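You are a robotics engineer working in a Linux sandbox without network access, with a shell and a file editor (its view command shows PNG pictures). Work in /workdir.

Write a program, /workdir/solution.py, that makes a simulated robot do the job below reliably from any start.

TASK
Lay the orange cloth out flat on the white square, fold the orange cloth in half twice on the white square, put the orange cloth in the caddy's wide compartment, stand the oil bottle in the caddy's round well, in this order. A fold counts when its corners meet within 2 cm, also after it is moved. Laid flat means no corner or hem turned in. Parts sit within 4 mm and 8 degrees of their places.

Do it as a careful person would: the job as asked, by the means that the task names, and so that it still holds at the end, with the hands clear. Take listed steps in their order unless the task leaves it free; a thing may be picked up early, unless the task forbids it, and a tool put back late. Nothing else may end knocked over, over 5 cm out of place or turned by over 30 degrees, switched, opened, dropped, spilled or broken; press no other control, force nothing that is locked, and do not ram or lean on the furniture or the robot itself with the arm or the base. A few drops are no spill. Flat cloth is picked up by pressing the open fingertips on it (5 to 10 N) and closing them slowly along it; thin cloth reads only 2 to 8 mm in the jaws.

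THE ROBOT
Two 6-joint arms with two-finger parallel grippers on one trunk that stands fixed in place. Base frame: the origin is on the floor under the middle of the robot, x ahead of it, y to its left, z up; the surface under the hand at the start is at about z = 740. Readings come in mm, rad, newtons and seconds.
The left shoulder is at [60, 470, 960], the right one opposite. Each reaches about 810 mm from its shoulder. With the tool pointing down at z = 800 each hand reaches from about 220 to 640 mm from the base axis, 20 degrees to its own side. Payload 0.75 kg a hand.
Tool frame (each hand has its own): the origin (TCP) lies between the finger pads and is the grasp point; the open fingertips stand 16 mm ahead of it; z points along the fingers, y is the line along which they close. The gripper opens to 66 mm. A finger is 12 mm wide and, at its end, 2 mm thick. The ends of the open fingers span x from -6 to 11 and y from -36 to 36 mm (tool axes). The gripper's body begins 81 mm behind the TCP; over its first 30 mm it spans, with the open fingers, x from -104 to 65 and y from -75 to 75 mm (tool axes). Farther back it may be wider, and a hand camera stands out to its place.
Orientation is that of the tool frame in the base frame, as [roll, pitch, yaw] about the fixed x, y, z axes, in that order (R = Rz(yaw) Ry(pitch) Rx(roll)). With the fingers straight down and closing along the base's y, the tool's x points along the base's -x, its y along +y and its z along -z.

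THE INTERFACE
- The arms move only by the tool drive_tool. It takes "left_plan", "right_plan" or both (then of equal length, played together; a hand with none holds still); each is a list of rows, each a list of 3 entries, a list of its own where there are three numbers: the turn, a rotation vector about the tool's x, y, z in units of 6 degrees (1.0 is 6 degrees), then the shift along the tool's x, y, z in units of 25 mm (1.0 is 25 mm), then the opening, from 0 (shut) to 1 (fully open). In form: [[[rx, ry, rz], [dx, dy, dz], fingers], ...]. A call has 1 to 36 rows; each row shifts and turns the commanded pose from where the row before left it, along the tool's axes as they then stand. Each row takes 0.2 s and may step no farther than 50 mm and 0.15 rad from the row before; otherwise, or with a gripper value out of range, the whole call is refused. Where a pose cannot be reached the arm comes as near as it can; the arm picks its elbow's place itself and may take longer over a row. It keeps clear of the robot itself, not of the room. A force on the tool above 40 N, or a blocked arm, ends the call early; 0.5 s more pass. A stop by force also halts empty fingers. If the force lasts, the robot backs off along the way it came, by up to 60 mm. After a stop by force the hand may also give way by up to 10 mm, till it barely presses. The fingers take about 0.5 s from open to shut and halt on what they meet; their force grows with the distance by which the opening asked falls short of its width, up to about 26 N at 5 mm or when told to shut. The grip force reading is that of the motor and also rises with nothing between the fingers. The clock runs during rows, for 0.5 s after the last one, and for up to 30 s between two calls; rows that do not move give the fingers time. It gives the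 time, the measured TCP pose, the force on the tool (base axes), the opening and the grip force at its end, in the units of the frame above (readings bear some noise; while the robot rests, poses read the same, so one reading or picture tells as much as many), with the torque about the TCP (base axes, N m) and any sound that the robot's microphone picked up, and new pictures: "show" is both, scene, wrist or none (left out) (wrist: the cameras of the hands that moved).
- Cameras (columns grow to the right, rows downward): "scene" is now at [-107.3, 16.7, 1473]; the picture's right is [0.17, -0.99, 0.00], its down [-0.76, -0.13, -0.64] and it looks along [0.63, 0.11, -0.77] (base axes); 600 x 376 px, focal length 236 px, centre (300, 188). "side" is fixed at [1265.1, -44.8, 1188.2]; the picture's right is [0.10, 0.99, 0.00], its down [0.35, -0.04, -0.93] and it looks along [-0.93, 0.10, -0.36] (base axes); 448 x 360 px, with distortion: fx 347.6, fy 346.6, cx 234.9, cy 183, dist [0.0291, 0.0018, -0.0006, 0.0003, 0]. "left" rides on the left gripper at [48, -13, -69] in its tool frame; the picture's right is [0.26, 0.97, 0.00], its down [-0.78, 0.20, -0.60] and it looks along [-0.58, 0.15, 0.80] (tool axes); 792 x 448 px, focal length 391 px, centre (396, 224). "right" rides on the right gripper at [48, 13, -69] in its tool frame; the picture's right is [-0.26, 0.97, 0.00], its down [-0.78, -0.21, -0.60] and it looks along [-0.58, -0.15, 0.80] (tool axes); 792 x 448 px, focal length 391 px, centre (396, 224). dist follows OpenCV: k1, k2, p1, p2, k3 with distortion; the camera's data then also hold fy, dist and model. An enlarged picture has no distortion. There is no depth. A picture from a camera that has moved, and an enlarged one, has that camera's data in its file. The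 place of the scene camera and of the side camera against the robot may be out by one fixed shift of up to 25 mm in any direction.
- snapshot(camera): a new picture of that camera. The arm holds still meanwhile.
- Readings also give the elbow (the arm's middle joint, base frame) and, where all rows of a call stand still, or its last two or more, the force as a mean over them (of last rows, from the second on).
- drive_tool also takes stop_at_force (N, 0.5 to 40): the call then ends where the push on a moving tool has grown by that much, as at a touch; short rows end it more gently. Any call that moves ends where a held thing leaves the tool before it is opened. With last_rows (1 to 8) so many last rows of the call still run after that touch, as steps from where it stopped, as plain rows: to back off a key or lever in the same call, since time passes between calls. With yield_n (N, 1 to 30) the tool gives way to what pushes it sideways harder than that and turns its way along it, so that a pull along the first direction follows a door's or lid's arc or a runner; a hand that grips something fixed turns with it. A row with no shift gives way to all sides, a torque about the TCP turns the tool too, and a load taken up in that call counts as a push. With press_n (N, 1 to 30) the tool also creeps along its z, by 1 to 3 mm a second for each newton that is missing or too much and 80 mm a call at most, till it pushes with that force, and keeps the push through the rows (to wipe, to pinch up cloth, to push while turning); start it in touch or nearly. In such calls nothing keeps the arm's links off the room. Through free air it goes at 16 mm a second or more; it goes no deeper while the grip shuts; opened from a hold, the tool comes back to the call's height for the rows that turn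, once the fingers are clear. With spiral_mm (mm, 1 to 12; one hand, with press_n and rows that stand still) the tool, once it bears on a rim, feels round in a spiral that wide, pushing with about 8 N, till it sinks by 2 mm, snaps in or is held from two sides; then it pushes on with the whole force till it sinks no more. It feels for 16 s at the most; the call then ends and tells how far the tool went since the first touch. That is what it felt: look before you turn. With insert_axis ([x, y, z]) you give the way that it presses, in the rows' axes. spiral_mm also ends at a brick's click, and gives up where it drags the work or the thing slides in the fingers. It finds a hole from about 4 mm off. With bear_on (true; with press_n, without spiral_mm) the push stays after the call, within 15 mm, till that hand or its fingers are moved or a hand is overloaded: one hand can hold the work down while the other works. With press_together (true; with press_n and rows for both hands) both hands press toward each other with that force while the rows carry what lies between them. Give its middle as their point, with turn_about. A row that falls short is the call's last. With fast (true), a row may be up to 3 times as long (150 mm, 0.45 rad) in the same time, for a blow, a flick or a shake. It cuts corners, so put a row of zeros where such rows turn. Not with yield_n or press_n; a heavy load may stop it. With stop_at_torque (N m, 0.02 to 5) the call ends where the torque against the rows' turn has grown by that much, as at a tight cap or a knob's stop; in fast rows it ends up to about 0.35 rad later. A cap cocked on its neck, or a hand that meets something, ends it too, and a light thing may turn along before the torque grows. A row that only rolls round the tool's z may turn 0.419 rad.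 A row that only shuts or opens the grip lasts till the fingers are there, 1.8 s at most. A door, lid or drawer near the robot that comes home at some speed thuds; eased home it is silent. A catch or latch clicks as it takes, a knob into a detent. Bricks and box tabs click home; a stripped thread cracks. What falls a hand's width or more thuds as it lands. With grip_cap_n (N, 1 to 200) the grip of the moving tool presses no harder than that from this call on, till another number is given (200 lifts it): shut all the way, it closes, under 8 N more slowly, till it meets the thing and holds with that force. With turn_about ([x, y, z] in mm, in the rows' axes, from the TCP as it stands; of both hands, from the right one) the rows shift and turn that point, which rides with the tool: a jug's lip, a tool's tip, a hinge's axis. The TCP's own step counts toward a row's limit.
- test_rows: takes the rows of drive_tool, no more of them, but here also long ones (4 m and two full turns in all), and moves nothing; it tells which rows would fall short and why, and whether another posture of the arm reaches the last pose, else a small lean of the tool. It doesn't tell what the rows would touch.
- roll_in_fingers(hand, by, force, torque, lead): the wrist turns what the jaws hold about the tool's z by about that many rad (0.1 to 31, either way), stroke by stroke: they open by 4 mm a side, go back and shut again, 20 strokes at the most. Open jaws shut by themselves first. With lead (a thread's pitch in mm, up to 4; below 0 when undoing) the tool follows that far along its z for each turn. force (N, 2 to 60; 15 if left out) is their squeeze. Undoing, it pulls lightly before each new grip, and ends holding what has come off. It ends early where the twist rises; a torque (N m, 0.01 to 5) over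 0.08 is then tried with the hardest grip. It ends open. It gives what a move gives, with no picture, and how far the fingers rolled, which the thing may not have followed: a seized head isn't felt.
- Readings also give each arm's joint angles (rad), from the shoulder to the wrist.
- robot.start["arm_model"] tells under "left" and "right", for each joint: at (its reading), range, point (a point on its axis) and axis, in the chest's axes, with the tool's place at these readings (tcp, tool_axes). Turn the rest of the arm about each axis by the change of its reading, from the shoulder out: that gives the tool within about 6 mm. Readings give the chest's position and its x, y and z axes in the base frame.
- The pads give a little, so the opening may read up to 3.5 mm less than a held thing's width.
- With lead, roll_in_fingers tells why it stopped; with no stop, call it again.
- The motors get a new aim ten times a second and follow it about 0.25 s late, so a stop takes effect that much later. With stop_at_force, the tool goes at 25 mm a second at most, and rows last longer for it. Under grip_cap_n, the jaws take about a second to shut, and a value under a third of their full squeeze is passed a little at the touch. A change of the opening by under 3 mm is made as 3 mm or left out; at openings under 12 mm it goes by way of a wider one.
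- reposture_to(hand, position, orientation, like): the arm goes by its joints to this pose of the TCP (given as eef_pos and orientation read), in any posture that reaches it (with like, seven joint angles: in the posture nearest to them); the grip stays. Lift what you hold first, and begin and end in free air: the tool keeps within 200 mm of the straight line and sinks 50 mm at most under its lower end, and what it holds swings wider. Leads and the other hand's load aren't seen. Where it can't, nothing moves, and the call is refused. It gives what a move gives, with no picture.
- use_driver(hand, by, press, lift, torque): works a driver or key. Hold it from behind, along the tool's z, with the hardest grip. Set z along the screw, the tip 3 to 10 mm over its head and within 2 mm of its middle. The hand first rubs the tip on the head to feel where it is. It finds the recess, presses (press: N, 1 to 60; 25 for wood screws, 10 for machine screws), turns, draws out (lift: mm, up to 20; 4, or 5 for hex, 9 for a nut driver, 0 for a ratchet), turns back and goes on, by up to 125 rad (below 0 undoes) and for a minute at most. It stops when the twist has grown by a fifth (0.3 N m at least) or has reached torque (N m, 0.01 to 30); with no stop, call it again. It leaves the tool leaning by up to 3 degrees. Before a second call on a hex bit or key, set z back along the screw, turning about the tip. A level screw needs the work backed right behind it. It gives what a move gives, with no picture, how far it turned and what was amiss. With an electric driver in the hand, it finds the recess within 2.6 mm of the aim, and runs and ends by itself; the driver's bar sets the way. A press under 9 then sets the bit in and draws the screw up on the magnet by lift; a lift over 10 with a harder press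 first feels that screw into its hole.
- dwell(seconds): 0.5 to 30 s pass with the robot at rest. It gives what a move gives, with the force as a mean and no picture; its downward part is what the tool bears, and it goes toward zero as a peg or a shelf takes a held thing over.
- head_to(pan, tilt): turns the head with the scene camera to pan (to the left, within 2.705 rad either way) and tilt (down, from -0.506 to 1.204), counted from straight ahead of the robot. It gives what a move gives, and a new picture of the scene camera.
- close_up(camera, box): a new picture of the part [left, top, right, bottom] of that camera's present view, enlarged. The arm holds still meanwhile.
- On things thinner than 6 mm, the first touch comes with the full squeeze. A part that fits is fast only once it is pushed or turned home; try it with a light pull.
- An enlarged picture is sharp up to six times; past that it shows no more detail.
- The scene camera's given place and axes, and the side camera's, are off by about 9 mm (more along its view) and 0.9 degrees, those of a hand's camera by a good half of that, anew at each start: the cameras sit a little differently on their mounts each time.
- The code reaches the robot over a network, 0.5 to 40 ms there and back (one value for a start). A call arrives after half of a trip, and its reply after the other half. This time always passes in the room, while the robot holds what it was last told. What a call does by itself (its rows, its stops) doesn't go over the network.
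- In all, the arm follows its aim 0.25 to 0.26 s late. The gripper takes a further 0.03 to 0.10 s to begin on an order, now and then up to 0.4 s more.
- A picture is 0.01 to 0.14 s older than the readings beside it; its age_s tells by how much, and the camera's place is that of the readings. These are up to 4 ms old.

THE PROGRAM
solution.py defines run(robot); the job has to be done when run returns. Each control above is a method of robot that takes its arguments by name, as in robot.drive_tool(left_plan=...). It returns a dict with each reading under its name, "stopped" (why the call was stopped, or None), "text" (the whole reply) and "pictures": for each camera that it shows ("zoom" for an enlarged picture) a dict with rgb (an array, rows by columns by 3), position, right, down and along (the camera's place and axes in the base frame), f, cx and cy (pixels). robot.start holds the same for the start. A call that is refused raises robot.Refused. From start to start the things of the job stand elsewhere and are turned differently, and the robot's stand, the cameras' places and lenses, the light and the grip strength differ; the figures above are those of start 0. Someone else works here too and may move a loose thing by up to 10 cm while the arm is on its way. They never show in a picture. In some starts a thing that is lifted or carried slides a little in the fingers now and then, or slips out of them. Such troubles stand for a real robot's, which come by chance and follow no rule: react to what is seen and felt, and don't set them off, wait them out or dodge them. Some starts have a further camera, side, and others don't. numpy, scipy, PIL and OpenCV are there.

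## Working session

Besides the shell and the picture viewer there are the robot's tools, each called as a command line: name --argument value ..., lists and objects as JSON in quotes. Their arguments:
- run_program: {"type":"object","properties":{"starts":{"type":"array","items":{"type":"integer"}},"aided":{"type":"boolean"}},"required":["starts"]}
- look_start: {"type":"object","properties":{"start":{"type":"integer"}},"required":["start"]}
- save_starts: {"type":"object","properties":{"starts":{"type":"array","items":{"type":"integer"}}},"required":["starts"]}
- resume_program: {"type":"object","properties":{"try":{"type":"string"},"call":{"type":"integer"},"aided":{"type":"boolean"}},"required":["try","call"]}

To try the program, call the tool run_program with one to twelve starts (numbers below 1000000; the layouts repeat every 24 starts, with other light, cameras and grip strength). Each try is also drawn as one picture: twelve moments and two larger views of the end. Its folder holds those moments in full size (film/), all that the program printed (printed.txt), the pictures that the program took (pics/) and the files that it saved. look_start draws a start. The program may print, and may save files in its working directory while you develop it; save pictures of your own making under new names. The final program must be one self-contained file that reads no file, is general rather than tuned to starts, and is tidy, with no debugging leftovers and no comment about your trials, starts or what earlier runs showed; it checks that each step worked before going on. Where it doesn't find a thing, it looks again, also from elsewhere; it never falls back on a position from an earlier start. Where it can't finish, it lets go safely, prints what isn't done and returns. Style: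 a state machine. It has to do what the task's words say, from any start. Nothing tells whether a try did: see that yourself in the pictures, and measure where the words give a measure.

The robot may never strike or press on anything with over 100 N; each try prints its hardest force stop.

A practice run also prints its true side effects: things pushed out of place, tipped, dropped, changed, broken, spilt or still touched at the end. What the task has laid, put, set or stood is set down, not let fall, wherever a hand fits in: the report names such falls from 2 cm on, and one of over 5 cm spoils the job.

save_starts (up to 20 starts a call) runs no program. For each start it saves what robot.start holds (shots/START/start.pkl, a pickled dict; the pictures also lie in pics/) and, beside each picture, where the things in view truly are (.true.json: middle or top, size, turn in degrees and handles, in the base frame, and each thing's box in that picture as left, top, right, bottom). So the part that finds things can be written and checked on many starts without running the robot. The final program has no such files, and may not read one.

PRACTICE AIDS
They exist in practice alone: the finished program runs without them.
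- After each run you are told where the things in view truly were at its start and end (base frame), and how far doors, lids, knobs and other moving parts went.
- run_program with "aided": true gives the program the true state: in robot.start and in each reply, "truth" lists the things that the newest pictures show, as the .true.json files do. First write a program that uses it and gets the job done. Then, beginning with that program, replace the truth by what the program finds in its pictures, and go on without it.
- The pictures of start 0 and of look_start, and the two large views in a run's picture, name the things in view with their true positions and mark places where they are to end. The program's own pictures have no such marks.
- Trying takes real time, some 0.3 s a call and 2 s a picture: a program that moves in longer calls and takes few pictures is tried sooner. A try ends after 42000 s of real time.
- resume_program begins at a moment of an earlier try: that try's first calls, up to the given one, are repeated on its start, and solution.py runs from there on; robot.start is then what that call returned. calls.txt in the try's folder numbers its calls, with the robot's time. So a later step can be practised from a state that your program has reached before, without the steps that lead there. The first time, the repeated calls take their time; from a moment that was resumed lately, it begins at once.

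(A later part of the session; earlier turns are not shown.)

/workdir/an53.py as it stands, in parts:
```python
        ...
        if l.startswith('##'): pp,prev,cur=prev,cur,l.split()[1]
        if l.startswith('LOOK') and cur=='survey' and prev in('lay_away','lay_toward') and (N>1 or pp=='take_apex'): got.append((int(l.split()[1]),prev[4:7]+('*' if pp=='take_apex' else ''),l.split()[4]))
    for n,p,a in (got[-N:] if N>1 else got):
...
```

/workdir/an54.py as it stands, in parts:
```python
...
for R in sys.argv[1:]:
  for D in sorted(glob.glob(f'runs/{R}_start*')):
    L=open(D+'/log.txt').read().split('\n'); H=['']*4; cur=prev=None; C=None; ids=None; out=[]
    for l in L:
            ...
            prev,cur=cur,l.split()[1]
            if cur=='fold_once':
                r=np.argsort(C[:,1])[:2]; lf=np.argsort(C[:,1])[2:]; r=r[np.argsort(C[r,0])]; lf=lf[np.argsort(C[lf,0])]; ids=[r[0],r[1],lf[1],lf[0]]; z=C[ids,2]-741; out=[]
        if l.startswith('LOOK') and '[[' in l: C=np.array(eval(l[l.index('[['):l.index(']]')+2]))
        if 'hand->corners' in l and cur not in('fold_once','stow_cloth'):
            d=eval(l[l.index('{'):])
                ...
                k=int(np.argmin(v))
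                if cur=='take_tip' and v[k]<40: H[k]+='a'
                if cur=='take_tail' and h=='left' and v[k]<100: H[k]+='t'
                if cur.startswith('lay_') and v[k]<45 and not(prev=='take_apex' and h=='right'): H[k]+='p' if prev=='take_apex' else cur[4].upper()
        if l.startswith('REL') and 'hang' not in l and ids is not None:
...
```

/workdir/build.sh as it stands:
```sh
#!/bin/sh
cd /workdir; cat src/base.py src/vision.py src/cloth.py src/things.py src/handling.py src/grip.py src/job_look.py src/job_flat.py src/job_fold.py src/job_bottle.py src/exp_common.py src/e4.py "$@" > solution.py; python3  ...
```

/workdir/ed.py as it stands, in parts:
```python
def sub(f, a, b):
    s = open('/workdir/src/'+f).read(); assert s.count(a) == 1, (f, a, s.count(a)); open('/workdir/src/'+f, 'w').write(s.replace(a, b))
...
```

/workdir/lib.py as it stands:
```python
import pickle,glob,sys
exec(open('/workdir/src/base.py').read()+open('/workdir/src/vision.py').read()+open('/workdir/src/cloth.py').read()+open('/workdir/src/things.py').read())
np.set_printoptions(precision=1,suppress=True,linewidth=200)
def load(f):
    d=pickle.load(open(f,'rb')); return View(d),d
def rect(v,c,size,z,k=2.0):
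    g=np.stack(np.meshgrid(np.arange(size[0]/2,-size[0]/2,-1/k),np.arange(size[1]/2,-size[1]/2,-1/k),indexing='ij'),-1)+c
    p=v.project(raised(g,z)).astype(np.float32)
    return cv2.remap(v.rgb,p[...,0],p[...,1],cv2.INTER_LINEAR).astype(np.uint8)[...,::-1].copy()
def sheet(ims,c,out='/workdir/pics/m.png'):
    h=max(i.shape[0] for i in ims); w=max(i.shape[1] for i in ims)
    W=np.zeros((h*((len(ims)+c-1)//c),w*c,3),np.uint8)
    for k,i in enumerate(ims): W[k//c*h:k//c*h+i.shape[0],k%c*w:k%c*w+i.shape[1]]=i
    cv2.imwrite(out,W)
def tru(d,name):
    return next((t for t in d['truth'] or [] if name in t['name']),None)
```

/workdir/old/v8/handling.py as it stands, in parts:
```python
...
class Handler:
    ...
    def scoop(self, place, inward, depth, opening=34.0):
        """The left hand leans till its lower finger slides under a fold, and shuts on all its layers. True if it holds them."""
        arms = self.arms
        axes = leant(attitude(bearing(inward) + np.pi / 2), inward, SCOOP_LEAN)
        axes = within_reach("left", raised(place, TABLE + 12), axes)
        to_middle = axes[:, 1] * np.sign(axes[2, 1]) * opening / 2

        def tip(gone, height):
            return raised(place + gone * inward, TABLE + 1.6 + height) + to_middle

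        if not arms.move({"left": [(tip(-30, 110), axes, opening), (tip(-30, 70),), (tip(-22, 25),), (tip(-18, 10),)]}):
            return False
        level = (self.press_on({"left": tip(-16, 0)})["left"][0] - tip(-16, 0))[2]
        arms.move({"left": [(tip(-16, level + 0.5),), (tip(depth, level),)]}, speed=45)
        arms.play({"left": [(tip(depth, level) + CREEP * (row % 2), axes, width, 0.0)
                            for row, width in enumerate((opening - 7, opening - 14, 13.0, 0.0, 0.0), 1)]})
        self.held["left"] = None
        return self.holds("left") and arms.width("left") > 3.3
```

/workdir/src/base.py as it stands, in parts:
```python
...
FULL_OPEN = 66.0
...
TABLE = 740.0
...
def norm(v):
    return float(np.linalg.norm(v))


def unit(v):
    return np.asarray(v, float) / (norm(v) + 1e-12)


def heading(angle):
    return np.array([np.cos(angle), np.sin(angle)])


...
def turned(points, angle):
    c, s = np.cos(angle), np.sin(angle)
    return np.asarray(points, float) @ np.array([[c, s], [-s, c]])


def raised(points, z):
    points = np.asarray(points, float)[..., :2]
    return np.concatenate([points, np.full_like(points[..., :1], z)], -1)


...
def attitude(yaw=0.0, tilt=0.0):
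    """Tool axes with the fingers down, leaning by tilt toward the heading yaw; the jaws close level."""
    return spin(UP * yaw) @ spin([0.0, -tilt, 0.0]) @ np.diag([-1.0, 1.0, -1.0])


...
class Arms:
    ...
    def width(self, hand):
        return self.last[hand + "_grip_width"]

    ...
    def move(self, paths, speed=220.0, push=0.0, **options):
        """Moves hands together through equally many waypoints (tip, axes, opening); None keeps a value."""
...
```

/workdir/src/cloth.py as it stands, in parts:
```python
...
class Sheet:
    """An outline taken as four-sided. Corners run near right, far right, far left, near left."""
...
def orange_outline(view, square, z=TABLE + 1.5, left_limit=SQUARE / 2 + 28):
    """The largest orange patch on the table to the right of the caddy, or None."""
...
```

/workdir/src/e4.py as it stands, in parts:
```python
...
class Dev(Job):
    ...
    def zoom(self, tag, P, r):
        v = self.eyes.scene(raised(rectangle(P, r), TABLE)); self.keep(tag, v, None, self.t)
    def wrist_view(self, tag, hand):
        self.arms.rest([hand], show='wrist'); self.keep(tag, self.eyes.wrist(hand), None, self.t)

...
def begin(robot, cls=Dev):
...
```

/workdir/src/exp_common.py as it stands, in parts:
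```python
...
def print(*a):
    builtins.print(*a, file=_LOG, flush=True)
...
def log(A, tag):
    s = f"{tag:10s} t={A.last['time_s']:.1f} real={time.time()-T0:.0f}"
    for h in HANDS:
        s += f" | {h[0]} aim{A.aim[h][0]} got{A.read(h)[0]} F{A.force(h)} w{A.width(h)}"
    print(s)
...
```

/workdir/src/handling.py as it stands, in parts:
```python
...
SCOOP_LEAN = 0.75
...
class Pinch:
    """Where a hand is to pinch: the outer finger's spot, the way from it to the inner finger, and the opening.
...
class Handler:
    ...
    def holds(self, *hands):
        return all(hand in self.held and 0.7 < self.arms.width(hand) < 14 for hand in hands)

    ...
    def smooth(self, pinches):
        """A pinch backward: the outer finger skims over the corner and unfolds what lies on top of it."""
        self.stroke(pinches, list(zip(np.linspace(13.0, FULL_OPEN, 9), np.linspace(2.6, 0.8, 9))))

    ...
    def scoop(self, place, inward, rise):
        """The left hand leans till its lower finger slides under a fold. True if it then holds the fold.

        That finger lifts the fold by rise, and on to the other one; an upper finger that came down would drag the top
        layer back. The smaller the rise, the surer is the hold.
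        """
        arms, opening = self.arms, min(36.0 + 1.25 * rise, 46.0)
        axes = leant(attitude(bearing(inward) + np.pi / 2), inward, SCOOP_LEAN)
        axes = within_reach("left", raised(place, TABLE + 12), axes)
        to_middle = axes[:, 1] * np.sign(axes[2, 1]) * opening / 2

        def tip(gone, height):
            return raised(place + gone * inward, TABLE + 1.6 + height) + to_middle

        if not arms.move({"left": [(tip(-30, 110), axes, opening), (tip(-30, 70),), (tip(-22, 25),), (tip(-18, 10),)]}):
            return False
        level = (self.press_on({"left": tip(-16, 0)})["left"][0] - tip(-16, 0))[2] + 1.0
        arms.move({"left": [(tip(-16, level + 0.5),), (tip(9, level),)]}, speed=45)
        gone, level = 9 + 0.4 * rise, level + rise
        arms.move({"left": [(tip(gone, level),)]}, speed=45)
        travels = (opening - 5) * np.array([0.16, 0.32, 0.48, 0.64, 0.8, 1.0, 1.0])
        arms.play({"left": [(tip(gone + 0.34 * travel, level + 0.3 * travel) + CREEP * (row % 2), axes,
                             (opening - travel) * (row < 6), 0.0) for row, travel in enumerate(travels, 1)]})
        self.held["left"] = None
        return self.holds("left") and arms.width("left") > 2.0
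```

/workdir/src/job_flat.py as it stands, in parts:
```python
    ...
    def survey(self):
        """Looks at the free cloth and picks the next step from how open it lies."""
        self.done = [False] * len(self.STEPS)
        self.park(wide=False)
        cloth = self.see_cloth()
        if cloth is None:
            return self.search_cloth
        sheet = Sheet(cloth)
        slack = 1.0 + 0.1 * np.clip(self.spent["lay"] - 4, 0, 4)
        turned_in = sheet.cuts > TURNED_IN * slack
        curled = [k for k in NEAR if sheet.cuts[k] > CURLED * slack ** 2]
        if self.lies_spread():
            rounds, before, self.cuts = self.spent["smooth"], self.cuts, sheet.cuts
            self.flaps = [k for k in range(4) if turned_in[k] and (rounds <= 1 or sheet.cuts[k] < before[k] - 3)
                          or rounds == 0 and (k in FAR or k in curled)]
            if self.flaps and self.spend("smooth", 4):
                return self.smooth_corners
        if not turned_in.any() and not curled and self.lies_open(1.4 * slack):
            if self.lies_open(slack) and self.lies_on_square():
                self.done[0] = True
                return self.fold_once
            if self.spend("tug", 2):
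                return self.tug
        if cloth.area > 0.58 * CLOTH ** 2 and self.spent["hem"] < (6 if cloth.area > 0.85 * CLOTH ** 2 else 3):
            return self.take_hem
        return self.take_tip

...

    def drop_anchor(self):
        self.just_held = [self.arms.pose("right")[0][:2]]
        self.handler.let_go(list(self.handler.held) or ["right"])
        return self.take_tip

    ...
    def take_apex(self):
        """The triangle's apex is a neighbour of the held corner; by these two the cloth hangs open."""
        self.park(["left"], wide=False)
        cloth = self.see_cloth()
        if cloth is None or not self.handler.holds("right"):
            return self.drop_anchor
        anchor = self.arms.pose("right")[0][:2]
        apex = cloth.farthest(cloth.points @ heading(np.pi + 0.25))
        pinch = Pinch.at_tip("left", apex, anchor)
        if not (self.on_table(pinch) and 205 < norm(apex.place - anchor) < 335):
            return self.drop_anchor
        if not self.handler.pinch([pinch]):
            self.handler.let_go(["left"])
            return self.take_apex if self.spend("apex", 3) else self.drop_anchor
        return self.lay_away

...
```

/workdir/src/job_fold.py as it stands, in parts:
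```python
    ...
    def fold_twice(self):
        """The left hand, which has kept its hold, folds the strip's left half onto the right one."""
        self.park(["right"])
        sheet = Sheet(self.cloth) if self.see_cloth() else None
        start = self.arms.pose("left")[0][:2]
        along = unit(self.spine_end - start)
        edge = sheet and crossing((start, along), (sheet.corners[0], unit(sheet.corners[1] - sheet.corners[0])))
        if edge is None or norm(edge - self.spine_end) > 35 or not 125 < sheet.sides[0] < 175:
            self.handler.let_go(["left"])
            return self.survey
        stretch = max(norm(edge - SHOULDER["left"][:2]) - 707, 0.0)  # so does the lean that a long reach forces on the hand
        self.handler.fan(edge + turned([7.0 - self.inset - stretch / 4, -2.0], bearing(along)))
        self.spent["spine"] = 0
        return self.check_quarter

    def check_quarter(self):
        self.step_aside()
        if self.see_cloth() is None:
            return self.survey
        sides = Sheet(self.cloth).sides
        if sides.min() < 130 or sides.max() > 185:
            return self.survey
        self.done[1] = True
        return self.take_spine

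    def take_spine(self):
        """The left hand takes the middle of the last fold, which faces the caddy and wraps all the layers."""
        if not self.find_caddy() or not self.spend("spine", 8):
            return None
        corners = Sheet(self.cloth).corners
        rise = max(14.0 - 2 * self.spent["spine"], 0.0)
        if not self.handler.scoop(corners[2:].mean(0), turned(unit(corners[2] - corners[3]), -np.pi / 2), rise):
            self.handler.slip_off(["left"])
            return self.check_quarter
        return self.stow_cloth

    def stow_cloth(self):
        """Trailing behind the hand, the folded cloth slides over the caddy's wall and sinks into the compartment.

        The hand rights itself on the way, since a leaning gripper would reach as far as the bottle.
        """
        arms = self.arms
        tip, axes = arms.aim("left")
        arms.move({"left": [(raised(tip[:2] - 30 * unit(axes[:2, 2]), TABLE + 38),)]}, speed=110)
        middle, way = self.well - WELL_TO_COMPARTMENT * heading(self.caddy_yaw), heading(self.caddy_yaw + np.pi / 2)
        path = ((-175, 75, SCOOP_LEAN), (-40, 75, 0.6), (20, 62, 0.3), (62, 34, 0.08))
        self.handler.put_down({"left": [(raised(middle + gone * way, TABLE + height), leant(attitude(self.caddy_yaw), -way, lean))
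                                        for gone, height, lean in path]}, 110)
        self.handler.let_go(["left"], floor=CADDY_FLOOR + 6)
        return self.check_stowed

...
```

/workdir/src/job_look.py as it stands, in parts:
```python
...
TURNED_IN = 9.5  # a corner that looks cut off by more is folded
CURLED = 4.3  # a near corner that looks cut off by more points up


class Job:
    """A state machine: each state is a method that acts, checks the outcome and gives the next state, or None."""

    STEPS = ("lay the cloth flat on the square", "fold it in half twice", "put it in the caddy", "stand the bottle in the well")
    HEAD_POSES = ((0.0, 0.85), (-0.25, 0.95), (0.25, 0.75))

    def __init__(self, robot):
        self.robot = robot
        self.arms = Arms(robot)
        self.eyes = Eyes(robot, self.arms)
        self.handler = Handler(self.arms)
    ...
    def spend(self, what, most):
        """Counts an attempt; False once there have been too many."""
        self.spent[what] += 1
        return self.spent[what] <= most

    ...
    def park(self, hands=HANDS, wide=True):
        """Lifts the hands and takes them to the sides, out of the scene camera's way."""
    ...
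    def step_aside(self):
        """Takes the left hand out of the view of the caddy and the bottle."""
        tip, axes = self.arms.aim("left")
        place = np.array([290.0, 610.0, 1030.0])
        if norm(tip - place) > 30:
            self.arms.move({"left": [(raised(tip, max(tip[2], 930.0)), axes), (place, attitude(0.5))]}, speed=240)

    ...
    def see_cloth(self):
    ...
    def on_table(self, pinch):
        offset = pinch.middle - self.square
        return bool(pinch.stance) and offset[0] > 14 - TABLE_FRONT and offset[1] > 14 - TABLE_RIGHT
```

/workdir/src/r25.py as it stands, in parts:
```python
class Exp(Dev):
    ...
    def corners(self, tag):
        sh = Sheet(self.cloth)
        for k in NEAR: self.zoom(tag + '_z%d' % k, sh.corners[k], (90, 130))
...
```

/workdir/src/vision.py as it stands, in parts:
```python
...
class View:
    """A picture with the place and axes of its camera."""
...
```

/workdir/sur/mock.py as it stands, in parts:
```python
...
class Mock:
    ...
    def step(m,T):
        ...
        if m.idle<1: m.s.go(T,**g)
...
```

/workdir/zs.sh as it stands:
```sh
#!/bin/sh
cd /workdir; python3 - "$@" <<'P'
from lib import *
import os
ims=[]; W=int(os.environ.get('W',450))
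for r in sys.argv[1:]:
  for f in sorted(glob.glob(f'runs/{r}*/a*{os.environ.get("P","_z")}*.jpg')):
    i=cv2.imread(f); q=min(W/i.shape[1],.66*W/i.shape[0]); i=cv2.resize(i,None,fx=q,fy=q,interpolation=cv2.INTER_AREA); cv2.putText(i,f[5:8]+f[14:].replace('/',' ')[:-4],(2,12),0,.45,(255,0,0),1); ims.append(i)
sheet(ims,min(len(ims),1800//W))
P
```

```bash
cd /workdir && cat > an55.py <<'EOF'
# an55.py RUNS : what became of each anchor
from lib import *
import sys,re
for R in sys.argv[1:]:
  for D in sorted(glob.glob(f'runs/{R}_start*')):
    L=open(D+'/log.txt').read().split('\n'); cur=None; s=''
    for l in L:
        if l.startswith('##'):
            cur=l.split()[1]
            if cur=='fold_once': break
            s+={'take_tip':' |','drop_anchor':' x','take_apex':' p','take_hem':' h','lay_away':' A','lay_toward':' T','smooth_corners':'s'}.get(cur,'')
        if 'hand->corners' in l and cur!='fold_once':
            d=eval(l[l.index('{'):]); s+='('+','.join('%d:%d'%(np.argmin(v),min(v)) for v in d.values())+')'
        if l.startswith('LOOK') and cur=='take_tail' and 'take_tail' in l:
            p=pickle.load(open(f'{D}/v{int(l.split()[1]):02d}_take_tail.pkl','rb')); o=orange_outline(View(p),p['square'])
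            if o: s+=' L%d'%np.linalg.norm(o.points-p['hands']['right'][0][:2],axis=1).max()
        if l.startswith('LOOK') and cur=='survey' and 'area' in l and s[-1:]==')': s+=l.split()[4][1:] if l.split()[4][0]=='0' else '1.0'
    print(D[5:8],D[-2:],s)
EOF
python3 an55.py 045 050 056
```

```text
045 24  |(1:47) L338 x |(3:2) L373(1:43,3:5) p T(2:7,3:5).89 h T(1:5,0:16)1.0ss h A(1:18,0:4)1.0s h A(2:8,3:10)1.0s h A(1:11,0:4)1.0s
045 25  | |(3:44) L319 x |(1:4) L360(3:44,1:5) p T(0:17,1:4)1.0s h A(0:19,1:9)1.0s
045 26  |(1:3) L344 x |(3:13) L367(1:53,3:12) p T(0:4,3:18).93 h Ts h T(1:12,2:3)1.0s h A(1:13,2:10)1.0s
045 27  |(1:21) L378(3:39,1:20) p T(0:62,1:18).64 h T(3:11,2:36).89 h T(0:11,1:22)1.0s h A(0:11,1:14)1.0s
045 28  |(1:50) L318 x |(3:3) L385(1:64,3:7) p T(0:10,3:6).72 h A(1:7,0:14)1.0ss h T(1:13,0:17)1.0s
045 32  |(3:4) L375(1:69,3:2) p T(0:4,3:1).84 h A(1:11,0:9)1.0ss h A(2:13,3:10)1.0s h A(1:19,0:6)1.0s
045 37  |(1:45) L344 x |(3:5) L399 h |(1:5) L383(3:49,1:2) p T(0:8,1:3).57 |(0:16) L363(2:43,0:15) p T(1:19,0:17)1.0ss h A(1:19,0:9)1.0s h A(2:6,3:16)1.0s
045 40  |(1:14) L404(3:70,1:17) p T(0:12,1:18).62 h A(3:10,0:11)1.0s
045 41  | |(1:21) L262 x |(2:11) L402(0:26,2:15) p T(3:7,2:16).98s h A(3:12,2:10)1.0s
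045 42  |(3:100) L317 x | |(0:21) L354(2:53,0:19) p T(1:21,0:23).62 h A(2:3,1:6)1.0s
045 43  |(3:13) L409(1:59,3:11) p T(2:7,3:15).85 h A(1:9,2:7)1.0s
045 47  |(1:622) L176 x |(2:16) L380(0:47,2:19) p T(1:8,2:23).79 h A(1:19,2:24).87 h A(0:13,3:6)1.0s
050 29  |(1:34) L296 x |(3:17) L357(1:65,3:16) p T(2:5,3:15).92 h T(1:11,0:19)1.0s h A(1:23,0:7)1.0s
050 30  |(2:39) L312 x | |(1:64) L336 x |(2:12) L398(0:31,2:16) p T(3:7,2:15).83 h T(0:5,1:3)1.0ss h T(3:8,2:24)1.0s
050 31  |(2:62) L373(0:45,2:60) p T(3:4,2:39).95s h T(0:19,1:5)1.0s
050 33  |(3:7) L377(1:26,3:6) p p T(0:11,3:6).95s h h hs h h h | | | | | | | | | |
050 34  |(3:35) L309 x |(0:109) L318 x |(3:21) L357(1:31,3:19) p x |(3:28) L356(1:67,3:26) p T(0:10,3:28).95ss h A(0:4,3:11)1.0s
050 35  |(1:6) L382(3:30,1:4) p T(0:10,1:4)1.0s
050 36  |(1:6) L388(3:73,1:6) p x |(1:44) L368(3:21,1:40) p T(2:1,1:43)1.0ss h T(3:14,0:12)1.0ss h A(3:12,0:19)1.0s h A(2:4,1:9)1.0s h A(3:8,0:15)1.0s
050 38  |(1:28) L247 x |(0:19) L398(2:57,0:19) p T(1:6,0:20)1.0s
050 39  |(1:30) L353(3:121,1:29) p p p p x |(0:16) L407 |(3:3) L378(1:30,3:3) p T(0:5,3:3)1.0ss h A(0:6,3:10)1.0s
050 44  |(1:22) L390(3:75,1:16) p T(0:10,1:16).89 h h T h h T(3:21,2:4)1.0s h A(3:5,2:15)1.0s h A(0:5,1:10)1.0s
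050 45  | | |(1:7) L280 x | | |(1:13) L333 x |(3:6) L314 x |(1:104) L261 x |(0:8) L342(2:78,0:10) p p T(1:13,0:5).79 h A(2:3,1:8)1.0ss h h T(2:6,1:16)1.0s h A(2:5,1:4)1.0s h A(3:9,0:11)
050 46  |(1:18) L405 h T(3:134,1:14).70 h |(2:4) L379(0:47,2:7) p T(1:5,2:9)1.0s
056 24  |(1:14) L301 x |(2:4) L393 | |(2:21) L398(0:34,2:25) p A(3:10,2:22).86 h A(1:42,2:20).89 h A(0:1,3:15)1.0s
056 25  |(3:52) L317 x |(3:11) L346(1:17,3:8) p A |(0:16) L417(2:66,0:20) p A(3:27,0:17)1.0ss h A(2:17,1:14)1.0s
056 26  |(1:3) L358(3:46,1:2) p A(0:9,1:6).68 h A(0:26,3:9).89 h A(2:16,3:10)1.0s h A(1:18,1:273).48 |(0:55) L315 x |(3:7) L300 x |(1:21) L342(3:39,1:24) p A(0:24,1:23).70 h A(0:27,3:8).93s h A(1:13,2:8)1.0s
056 27  |(1:13) L405(3:58,1:10) p A(0:4,1:11).88 h T(0:14,1:4)1.0s h A(0:5,1:20)1.0s
056 28  |(1:59) L320 x |(3:4) L399(1:63,3:3) p A(0:7,3:4).83 h A(0:8,1:7)1.0ss h A(3:6,2:10)1.0s h As
056 32  |(3:73) L324 x |(1:51) L330 x |(3:7) L342(1:62,3:7) p A(2:40,3:7).44 |(1:31) L298 x |(3:100) L306 x |(1:2) L333(3:61,1:3) p A(2:5,1:1)1.0ss h T(2:7,1:12)1.0ss h A(2:11,1:3)1.0ss h Tss h
056 33  | |(3:4) L391 |(3:100) L311 x |(1:18) L374(3:71,1:15) p A h |(2:3) L399(0:35,2:5) p A(1:8,2:1)1.0s h A(0:17,3:13).94s h A(1:12,2:4)1.0s
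056 34  |(1:49) L279 x |(3:13) L380(1:68,3:13) p A(2:24,3:14).81 h A(2:17,1:29)1.0s h A(3:6,0:20)1.0ss h A(2:10,1:19)1.0ss h A(3:7,0:10)1.0ss h T(3:9,0:8)1.0s h A(3:4,0:21)1.0s
056 36  |(1:7) L391(3:58,1:6) p A(2:7,1:4)1.0s h A(3:5,0:14)1.0s h A(2:6,1:7)1.0s
056 37  |(1:43) L350 x |(3:4) L368(1:34,3:2) p A(3:274,3:3).30 |(2:113) L270 x |(3:79) L291 x |(2:122) L269 x |(2:7) L386(0:40,2:5) p A(3:6,2:2).99ss h T(3:11,2:7).93 h A(3:13,2:5).97ss h A(0:14,1:21)1.0s
056 45  |(1:35) L325 x |(3:10) L345(1:49,3:7) p A(2:8,3:8)1.0sss h A(1:11,0:8)1.0s h A(2:5,3:16)1.0s h A(1:13,0:1)1.0s
056 47  | |(2:5) L387(0:67,2:7) p A(1:19,2:6).97s h A(0:8,3:7)1.0s h A(1:2,2:17)1.0s h A(0:2,3:8)1.0s h A(1:3,2:5)1.0s
```

```bash
cd /workdir && for d in runs/056_start*; do echo ${d#runs/} $(grep '  scoop' $d/log.txt | tail -1 | sed 's/.*| l//') '|' $(grep 'put_down<stow' $d/log.txt | sed 's/.* w/w/'); done; P='[0-9]_stowed' W=450 ./zs.sh 056
```

```text
056_start24 [400.8 15.2 780. ] lag[-0.3 0.8 -2.9] F[-1 0 -7] w2.9 | w2.7
056_start25 [404.2 -9.2 778.7] lag[-1.4 2.5 -4. ] F[ 1 0 -7] w2.9 | w2.9
056_start26 [444.1 9.9 780.2] lag[ 1. 1.3 -2.2] F[ 1 -2 -6] w3.2 | w2.9
056_start27 [420.7 -10.1 780.8] lag[ 0.1 1.8 -0.9] F[ 4 -3 -7] w5.5 | w5.1
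056_start28 [412.6 -4.7 780.5] lag[-0.9 2.2 -1.2] F[ 4 -3 -7] w3.6 | w3.1
056_start32 |
056_start33 [442.9 16.6 778.8] lag[ 0. 4. -1.9] F[ 0 -1 -7] w2.8 | w2.5
056_start34 [498.6 -12. 783.1] lag[-0.9 0.4 1.1] F[-5 4 0] w5.5 | w5.1
056_start36 [490.5 -15.2 782.1] lag[-0.8 2. 0.7] F[1 0 0] w8.0 | w8.3
056_start37 [453.6 -3. 781.6] lag[ 0.2 1.8 -0.9] F[ 4 -3 -7] w2.2 | w1.9
056_start45 [416.5 -5.6 781.4] lag[ 0.3 0.6 -1.8] F[ 3 -3 -8] w4.2 | w3.8
056_start47 [487.8 2.5 780.6] lag[-0.6 1. -2.3] F[-1 0 -3] w7.8 | w4.2
```

View /workdir/pics/m.png

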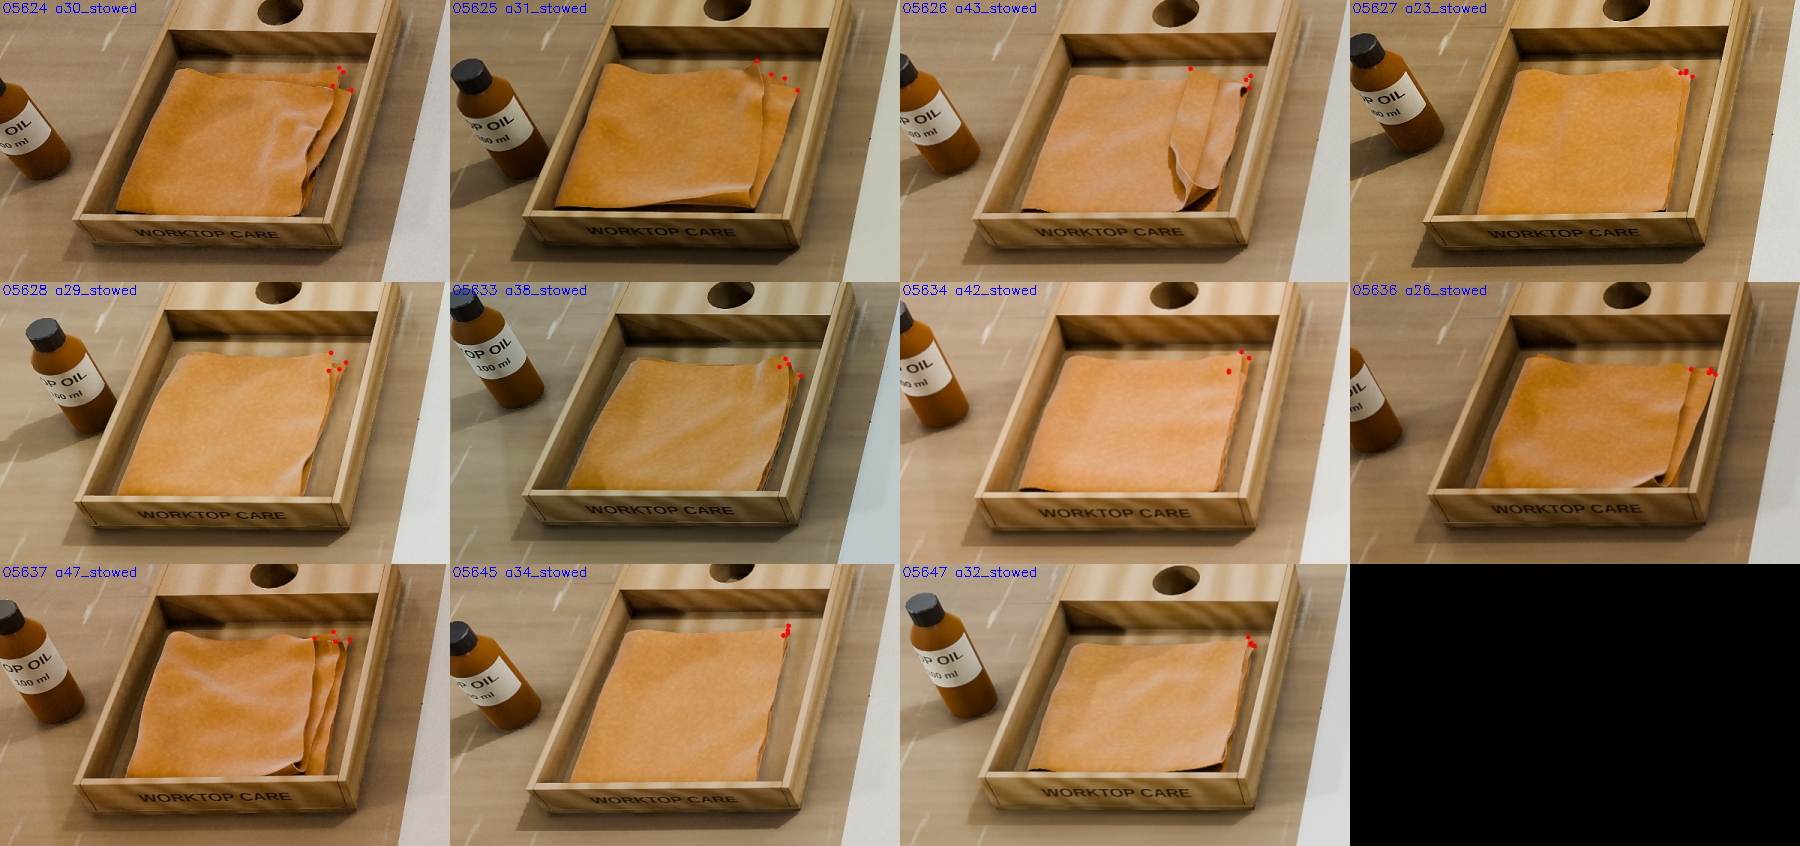

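```bash
cd /workdir
cat > /tmp/e11.py <<'EOF'
import sys; sys.path.insert(0,'/workdir')
from ed import *
sub('job_flat.py', '''            return self.take_apex if self.spend("apex", 3) else self.drop_anchor
        return self.lay_away''', '''            return self.take_apex if self.spend("apex", 3) else self.drop_anchor
        return self.lay_toward''')
sub('job_look.py', 'CURLED = 4.3  # a near corner that looks cut off by more points up', 'CURLED = {3: 4.3, 0: 6.0}  # a near corner that looks cut off by more points up')
sub('job_flat.py', 'CURLED * slack ** 2', 'CURLED[k] * slack ** 2')
sub('job_fold.py', '''        self.spent["spine"] = 0
        return self.check_quarter
''', '''        self.spent["spine"] = 0
        return self.pat_corner

    def pat_corner(self):
        """A finger smooths down the four corners, where a curled one would prop up the others."""
        self.step_aside()
        if self.see_cloth() is None:
            return self.survey
        sheet = Sheet(self.cloth)
        pinch = Pinch("right", sheet.corners[1] - 3.0 * sheet.inward[1], sheet.inward[1], FULL_OPEN)
        if self.on_table(pinch):
            self.handler.smooth([pinch])
            self.park(["right"])
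        return self.check_quarter
''')
sub('job_fold.py', '''        rise = max(14.0 - 2 * self.spent["spine"], 0.0)
        if not self.handler.scoop(corners[2:].mean(0), turned(unit(corners[2] - corners[3]), -np.pi / 2), rise):
''', '''        rise, least = SCOOPS[self.spent["spine"] - 1]
        self.handler.scoop(corners[2:].mean(0), turned(unit(corners[2] - corners[3]), -np.pi / 2), rise)
        if not self.handler.holds("left") or self.arms.width("left") < least:
''')
sub('job_fold.py', 'self.spend("spine", 8)', 'self.spend("spine", len(SCOOPS))')
sub('job_look.py', '''

class Job:''', '''SCOOPS = ((12, 3.5), (14, 3.5), (10, 3.5), (8, 3.5), (12, 2.8), (10, 2.6), (4, 2.0), (0, 2.0), (0, 2.0))  # rise, least hold


class Job:''')
sub('handling.py', ''' True if it then holds the fold.''', ''', and shuts on the fold.''')
sub('handling.py', '''under a fold., and''', '''under a fold, and''')
sub('handling.py', '''(tip(-18, 10),)]}):
            return False''', '''(tip(-18, 10),)]}):
            return''')
sub('handling.py', '''        return self.holds("left") and arms.width("left") > 2.0''', '')
sub('job_fold.py', 'path = ((-175, 75, SCOOP_LEAN), (-40, 75, 0.6), (20, 62, 0.3), (62, 34, 0.08))', 'path = ((-175, 75, SCOOP_LEAN), (-70, 66, 0.7), (-20, 44, 0.4), (20, 34, 0.1), (62, 34, 0.08))')
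sub('job_fold.py', 'for gone, height, lean in path]}, 110)', 'for gone, height, lean in path]}, 85)')
EOF
python3 /tmp/e11.py; python3 - <<'EOF'
s=open('/workdir/src/handling.py').read().rstrip('\n')+'\n'; open('/workdir/src/handling.py','w').write(s)
EOF
cat > src/r40.py <<'EOF'
class Exp2(Exp):
    def pat_corner(self):
        self.tag = 'check_fanned'; self.step_aside(); self.see_cloth(); self.zoom('fanned_z', Sheet(self.cloth).middle, (200, 230)); self.tag = 'pat'
        c = Sheet(self.cloth).corners[1]
        s = super().pat_corner()
        for tag, yaw, back, z, tilt in (('wside', 1.9, 45, 28, .5), ('wtop', 1.2, 25, 70, -.15)):
            self.arms.move({'right': [(raised(c - (back + 20) * heading(yaw), TABLE + 110), attitude(yaw, tilt), FULL_OPEN), (raised(c - back * heading(yaw), TABLE + z),)]})
            self.wrist_view(tag, 'right')
        self.park(['right'])
        return s
def run(robot):
    J = begin(robot, Exp2); A = J.arms; state = J.survey if getattr(robot, "flat", False) else J.take_tip
    while state and (A.last['time_s'] < 380 or J.done[0]) and not J.done[2]:
        state = step(J, state)
    print('END', state, A.last['time_s'], J.done)
EOF
./build.sh src/r28.py src/r40.py && for s in 1 2; do timeout 500 python3 sur/mock.py $s flat 2>&1 | tail -3; done; sed -n 1,60p sur/mock.py; cat seq.sh
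```

```text
done 1 380.4999999999898 169
done 2 391.5999999999889 158
# local mock of the robot interface (my own stand-in physics), for smoke tests only
import sys, os; sys.path.insert(0,'/workdir/sur')
from rec import *
Z=np.array([0,0,740.])
class Refused(Exception): pass
class Mock:
    Refused=Refused
    def __init__(m,seed,S=None,flat=False):
        rng=m.rng=np.random.default_rng(seed); m.S=np.array(S or [(450,60),(500,10),(500,110),(400,10),(600,10),(500,-90),(550,60)][seed%7],float)
        s=m.s=Sim(tc=.01,n=14,young=3e3,visc=1.5,mu=.8,mut=.8)
        if not flat: heap(s,rng)
        to=m.S if flat else np.array([m.S[0]-40,m.S[1]-370]); s.d.qpos.reshape(-1,3)[:,:2]+=(to-s.P[:,:2].mean(0))/1000; mujoco.mj_forward(s.m,s.d)
        m.t=0; m.idle=0; m.cmd={h:(np.array([300+rng.uniform(0,30),SIDE[h]*200,1050.]),attitude()) for h in HANDS}; m.w={h:66. for h in HANDS}; m.held={h:False for h in HANDS}; m.open={h:[] for h in HANDS}
        m.pan,m.tilt=0,.85; m.start=m.reply({'scene':m.scene()}); m.calls=0
    def scene(m,box=(0,0,600,376)):
        t=m.tilt; l,tp,r,b=box; k=min(600/(r-l),376/(b-tp)); W,H=int((r-l)*k),int((b-tp)*k)
        return m.render(np.array([-107,0,1473.]),np.array([0,-1,0.]),np.array([-np.sin(t),0,-np.cos(t)]),np.array([np.cos(t),0,-np.sin(t)]),236*k,(300-l)*k,(188-tp)*k,W,H)
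    def wrist(m,h):
        p,R=m.cmd[h]; g=SIDE[h]; B=np.array([[.26*g,.97,0],[-.78,.2*g,-.6],[-.58,.15*g,.8]]); u,_,v=np.linalg.svd(B); B=u@v@R.T
        return m.render(p+R@[48,-13*g,-69],*B,391,396,224,792,448)
    def render(m,pos,right,down,along,f,cx,cy,W,H):
        B=np.array([right,down,along]); im=np.full((H,W,3),120,np.uint8)
        def poly(P,c,n=1):
            P=np.concatenate([np.linspace(a,b,n,endpoint=False) for a,b in zip(P,np.roll(P,-1,0))]) if n>1 else P
            Q=(P-pos)@B.T; Q=Q[Q[:,2]>15]
            if len(Q)>2: cv2.fillConvexPoly(im,cv2.convexHull(((Q[:,:2]/Q[:,2:]*f+[cx-.5,cy-.5])*8).astype(np.int32)),c,cv2.LINE_AA,3)
        poly(raised(rectangle(m.S+[30,60],(760,1300)),740),(160,135,110),30); poly(raised(rectangle(m.S,380),740),(195,195,195),30)
        P=m.s.P+Z; T=P[m.s.tri]; n=np.cross(T[:,1]-T[:,0],T[:,2]-T[:,0]); n=np.abs(n[:,2])/np.linalg.norm(n,axis=1)
        for k in np.argsort(-np.linalg.norm(T.mean(1)-pos,axis=1)): poly(T[k],(np.array([175,115,50])*(.75+.25*n[k])).tolist())
        poly(raised(rectangle(np.array([50,0.]),(244,1200)),833),(60,60,70),30)
        return dict(rgb=im,position=pos,right=right,down=down,along=along,f=f,cx=cx,cy=cy)
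    def reply(m,pics=None,text=''):
        r=dict(time_s=m.t,stopped=None,text=text,pictures=pics or {})
        for h in HANDS:
            p,R=m.cmd[h]; p=p+max(0,740.5+9*norm(R[:2,2])-(p+16*R[:,2])[2])*UP
            r.update({h+'_eef_pos':p.tolist(),h+'_orientation':Rotation.from_matrix(R).as_euler('xyz').tolist(),h+'_contact_force':[0,0,0],h+'_grip_width':max(m.w[h],2.*m.held[h]),h+'_grip_force':0,h+'_joint angles':[0]*7})
        r['truth']=[dict(name='orange cloth',own_corners=(m.s.corners()+Z).round().tolist(),lies_open=round(outline(m.s).area/9e4,2) if pics else 0,top_z=round(m.s.P[:,2].max()+740)),dict(name='white square',top=[*m.S,740])]
        return r
    def tip(m,h): p,R=m.cmd[h]; t=p+16*R[:,2]-Z; t[2]=max(t[2],1); return t
    def step(m,T):
        m.t+=T; g={h[0]:(m.tip(h)+m.off[h],) for h in HANDS if m.held[h]}; m.idle=0 if g else m.idle+T
        if m.idle<1: m.s.go(T,**g)
    off={}
    def drive_tool(m,left_plan=None,right_plan=None,show=None,fast=False,**o):
        plans={h:p for h,p in (('left',left_plan),('right',right_plan)) if p is not None}; n={len(p) for p in plans.values()}; text=''; m.calls+=1
        assert len(n)==1 and 1<=min(n)<=36
        for k in range(min(n)):
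            for h,p in plans.items():
                r,d,f=p[k]; r=np.radians(6)*np.array(r); d=25*np.array(d); assert 0<=f<=1 and norm(r)<=.15*(1+2*fast) and norm(d)<=50*(1+2*fast)
                P,R=m.cmd[h]; P,R=P+R@d,R@spin(r); tip=P+16*R[:,2]
                if extension(h,tip,R)>596: text='out of reach'; print('MOCK out of reach',h,tip.round()); break
                if abs(wrist_bend(h,tip,R))<.12: print('MOCK singular',h,tip.round())
                m.cmd[h]=(P,R); w=f*66
                if w>12: m.open[h]=(m.open[h]+[(m.tip(h),w)] if w<m.w[h] else [(m.tip(h),w)])[-5:]
                if w<8 and m.w[h]>=8:
                    c,ww=m.open[h][0] if m.open[h] else (m.tip(h),20); q=(m.s.P-raised(c,m.tip(h)[2]))@R; cost=np.maximum(np.abs(q[:,0])/13,np.abs(q[:,1])/(ww/2+5))+(q[:,2]>14)*9+(q[:,2]<-60)*9
                    idx=np.flatnonzero(cost<max(1,min(cost.min()+.01,1.4)))
                    if len(idx):
                        m.s.grab(h[0],idx); m.held[h]=True; m.off[h]=2*UP; E=m.s.e0+'lr'.index(h[0])*m.s.n**2+idx; m.s.m.eq_data[E,3:6]*=.5
                if w>=8 and m.held[h]: m.s.drop(h[0]); m.held[h]=False
#!/bin/sh
cd /workdir; for k in $(ls runs | grep ^$1 | sed "s/$1_start//" | sort -n); do echo -n "$k: "; grep '^##\|SPREAD\|^END\|STOP.*limit' runs/$1_start$k/log.txt | awk '/^##/{printf "%s@%d ", $2, $3} /SPREAD/{$1="";$2=""; gsub(/ /,""); printf "%s ", $0} /STOP/{printf "FORCE "} /^END/{printf "END"}' | sed 's/take_//g; s/find_square@[0-9]* //; s/survey@[0-9]* //g; s/_corners//g; s/lay_toward@[0-9]*/TOW/g; s/lay_away@[0-9]*/AWAY/g; s/tail@[0-9]*/t/g; s/check_//g'; echo; tail -n 2 runs/$1_start$k/printed.txt | cut -c1-200; done
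```

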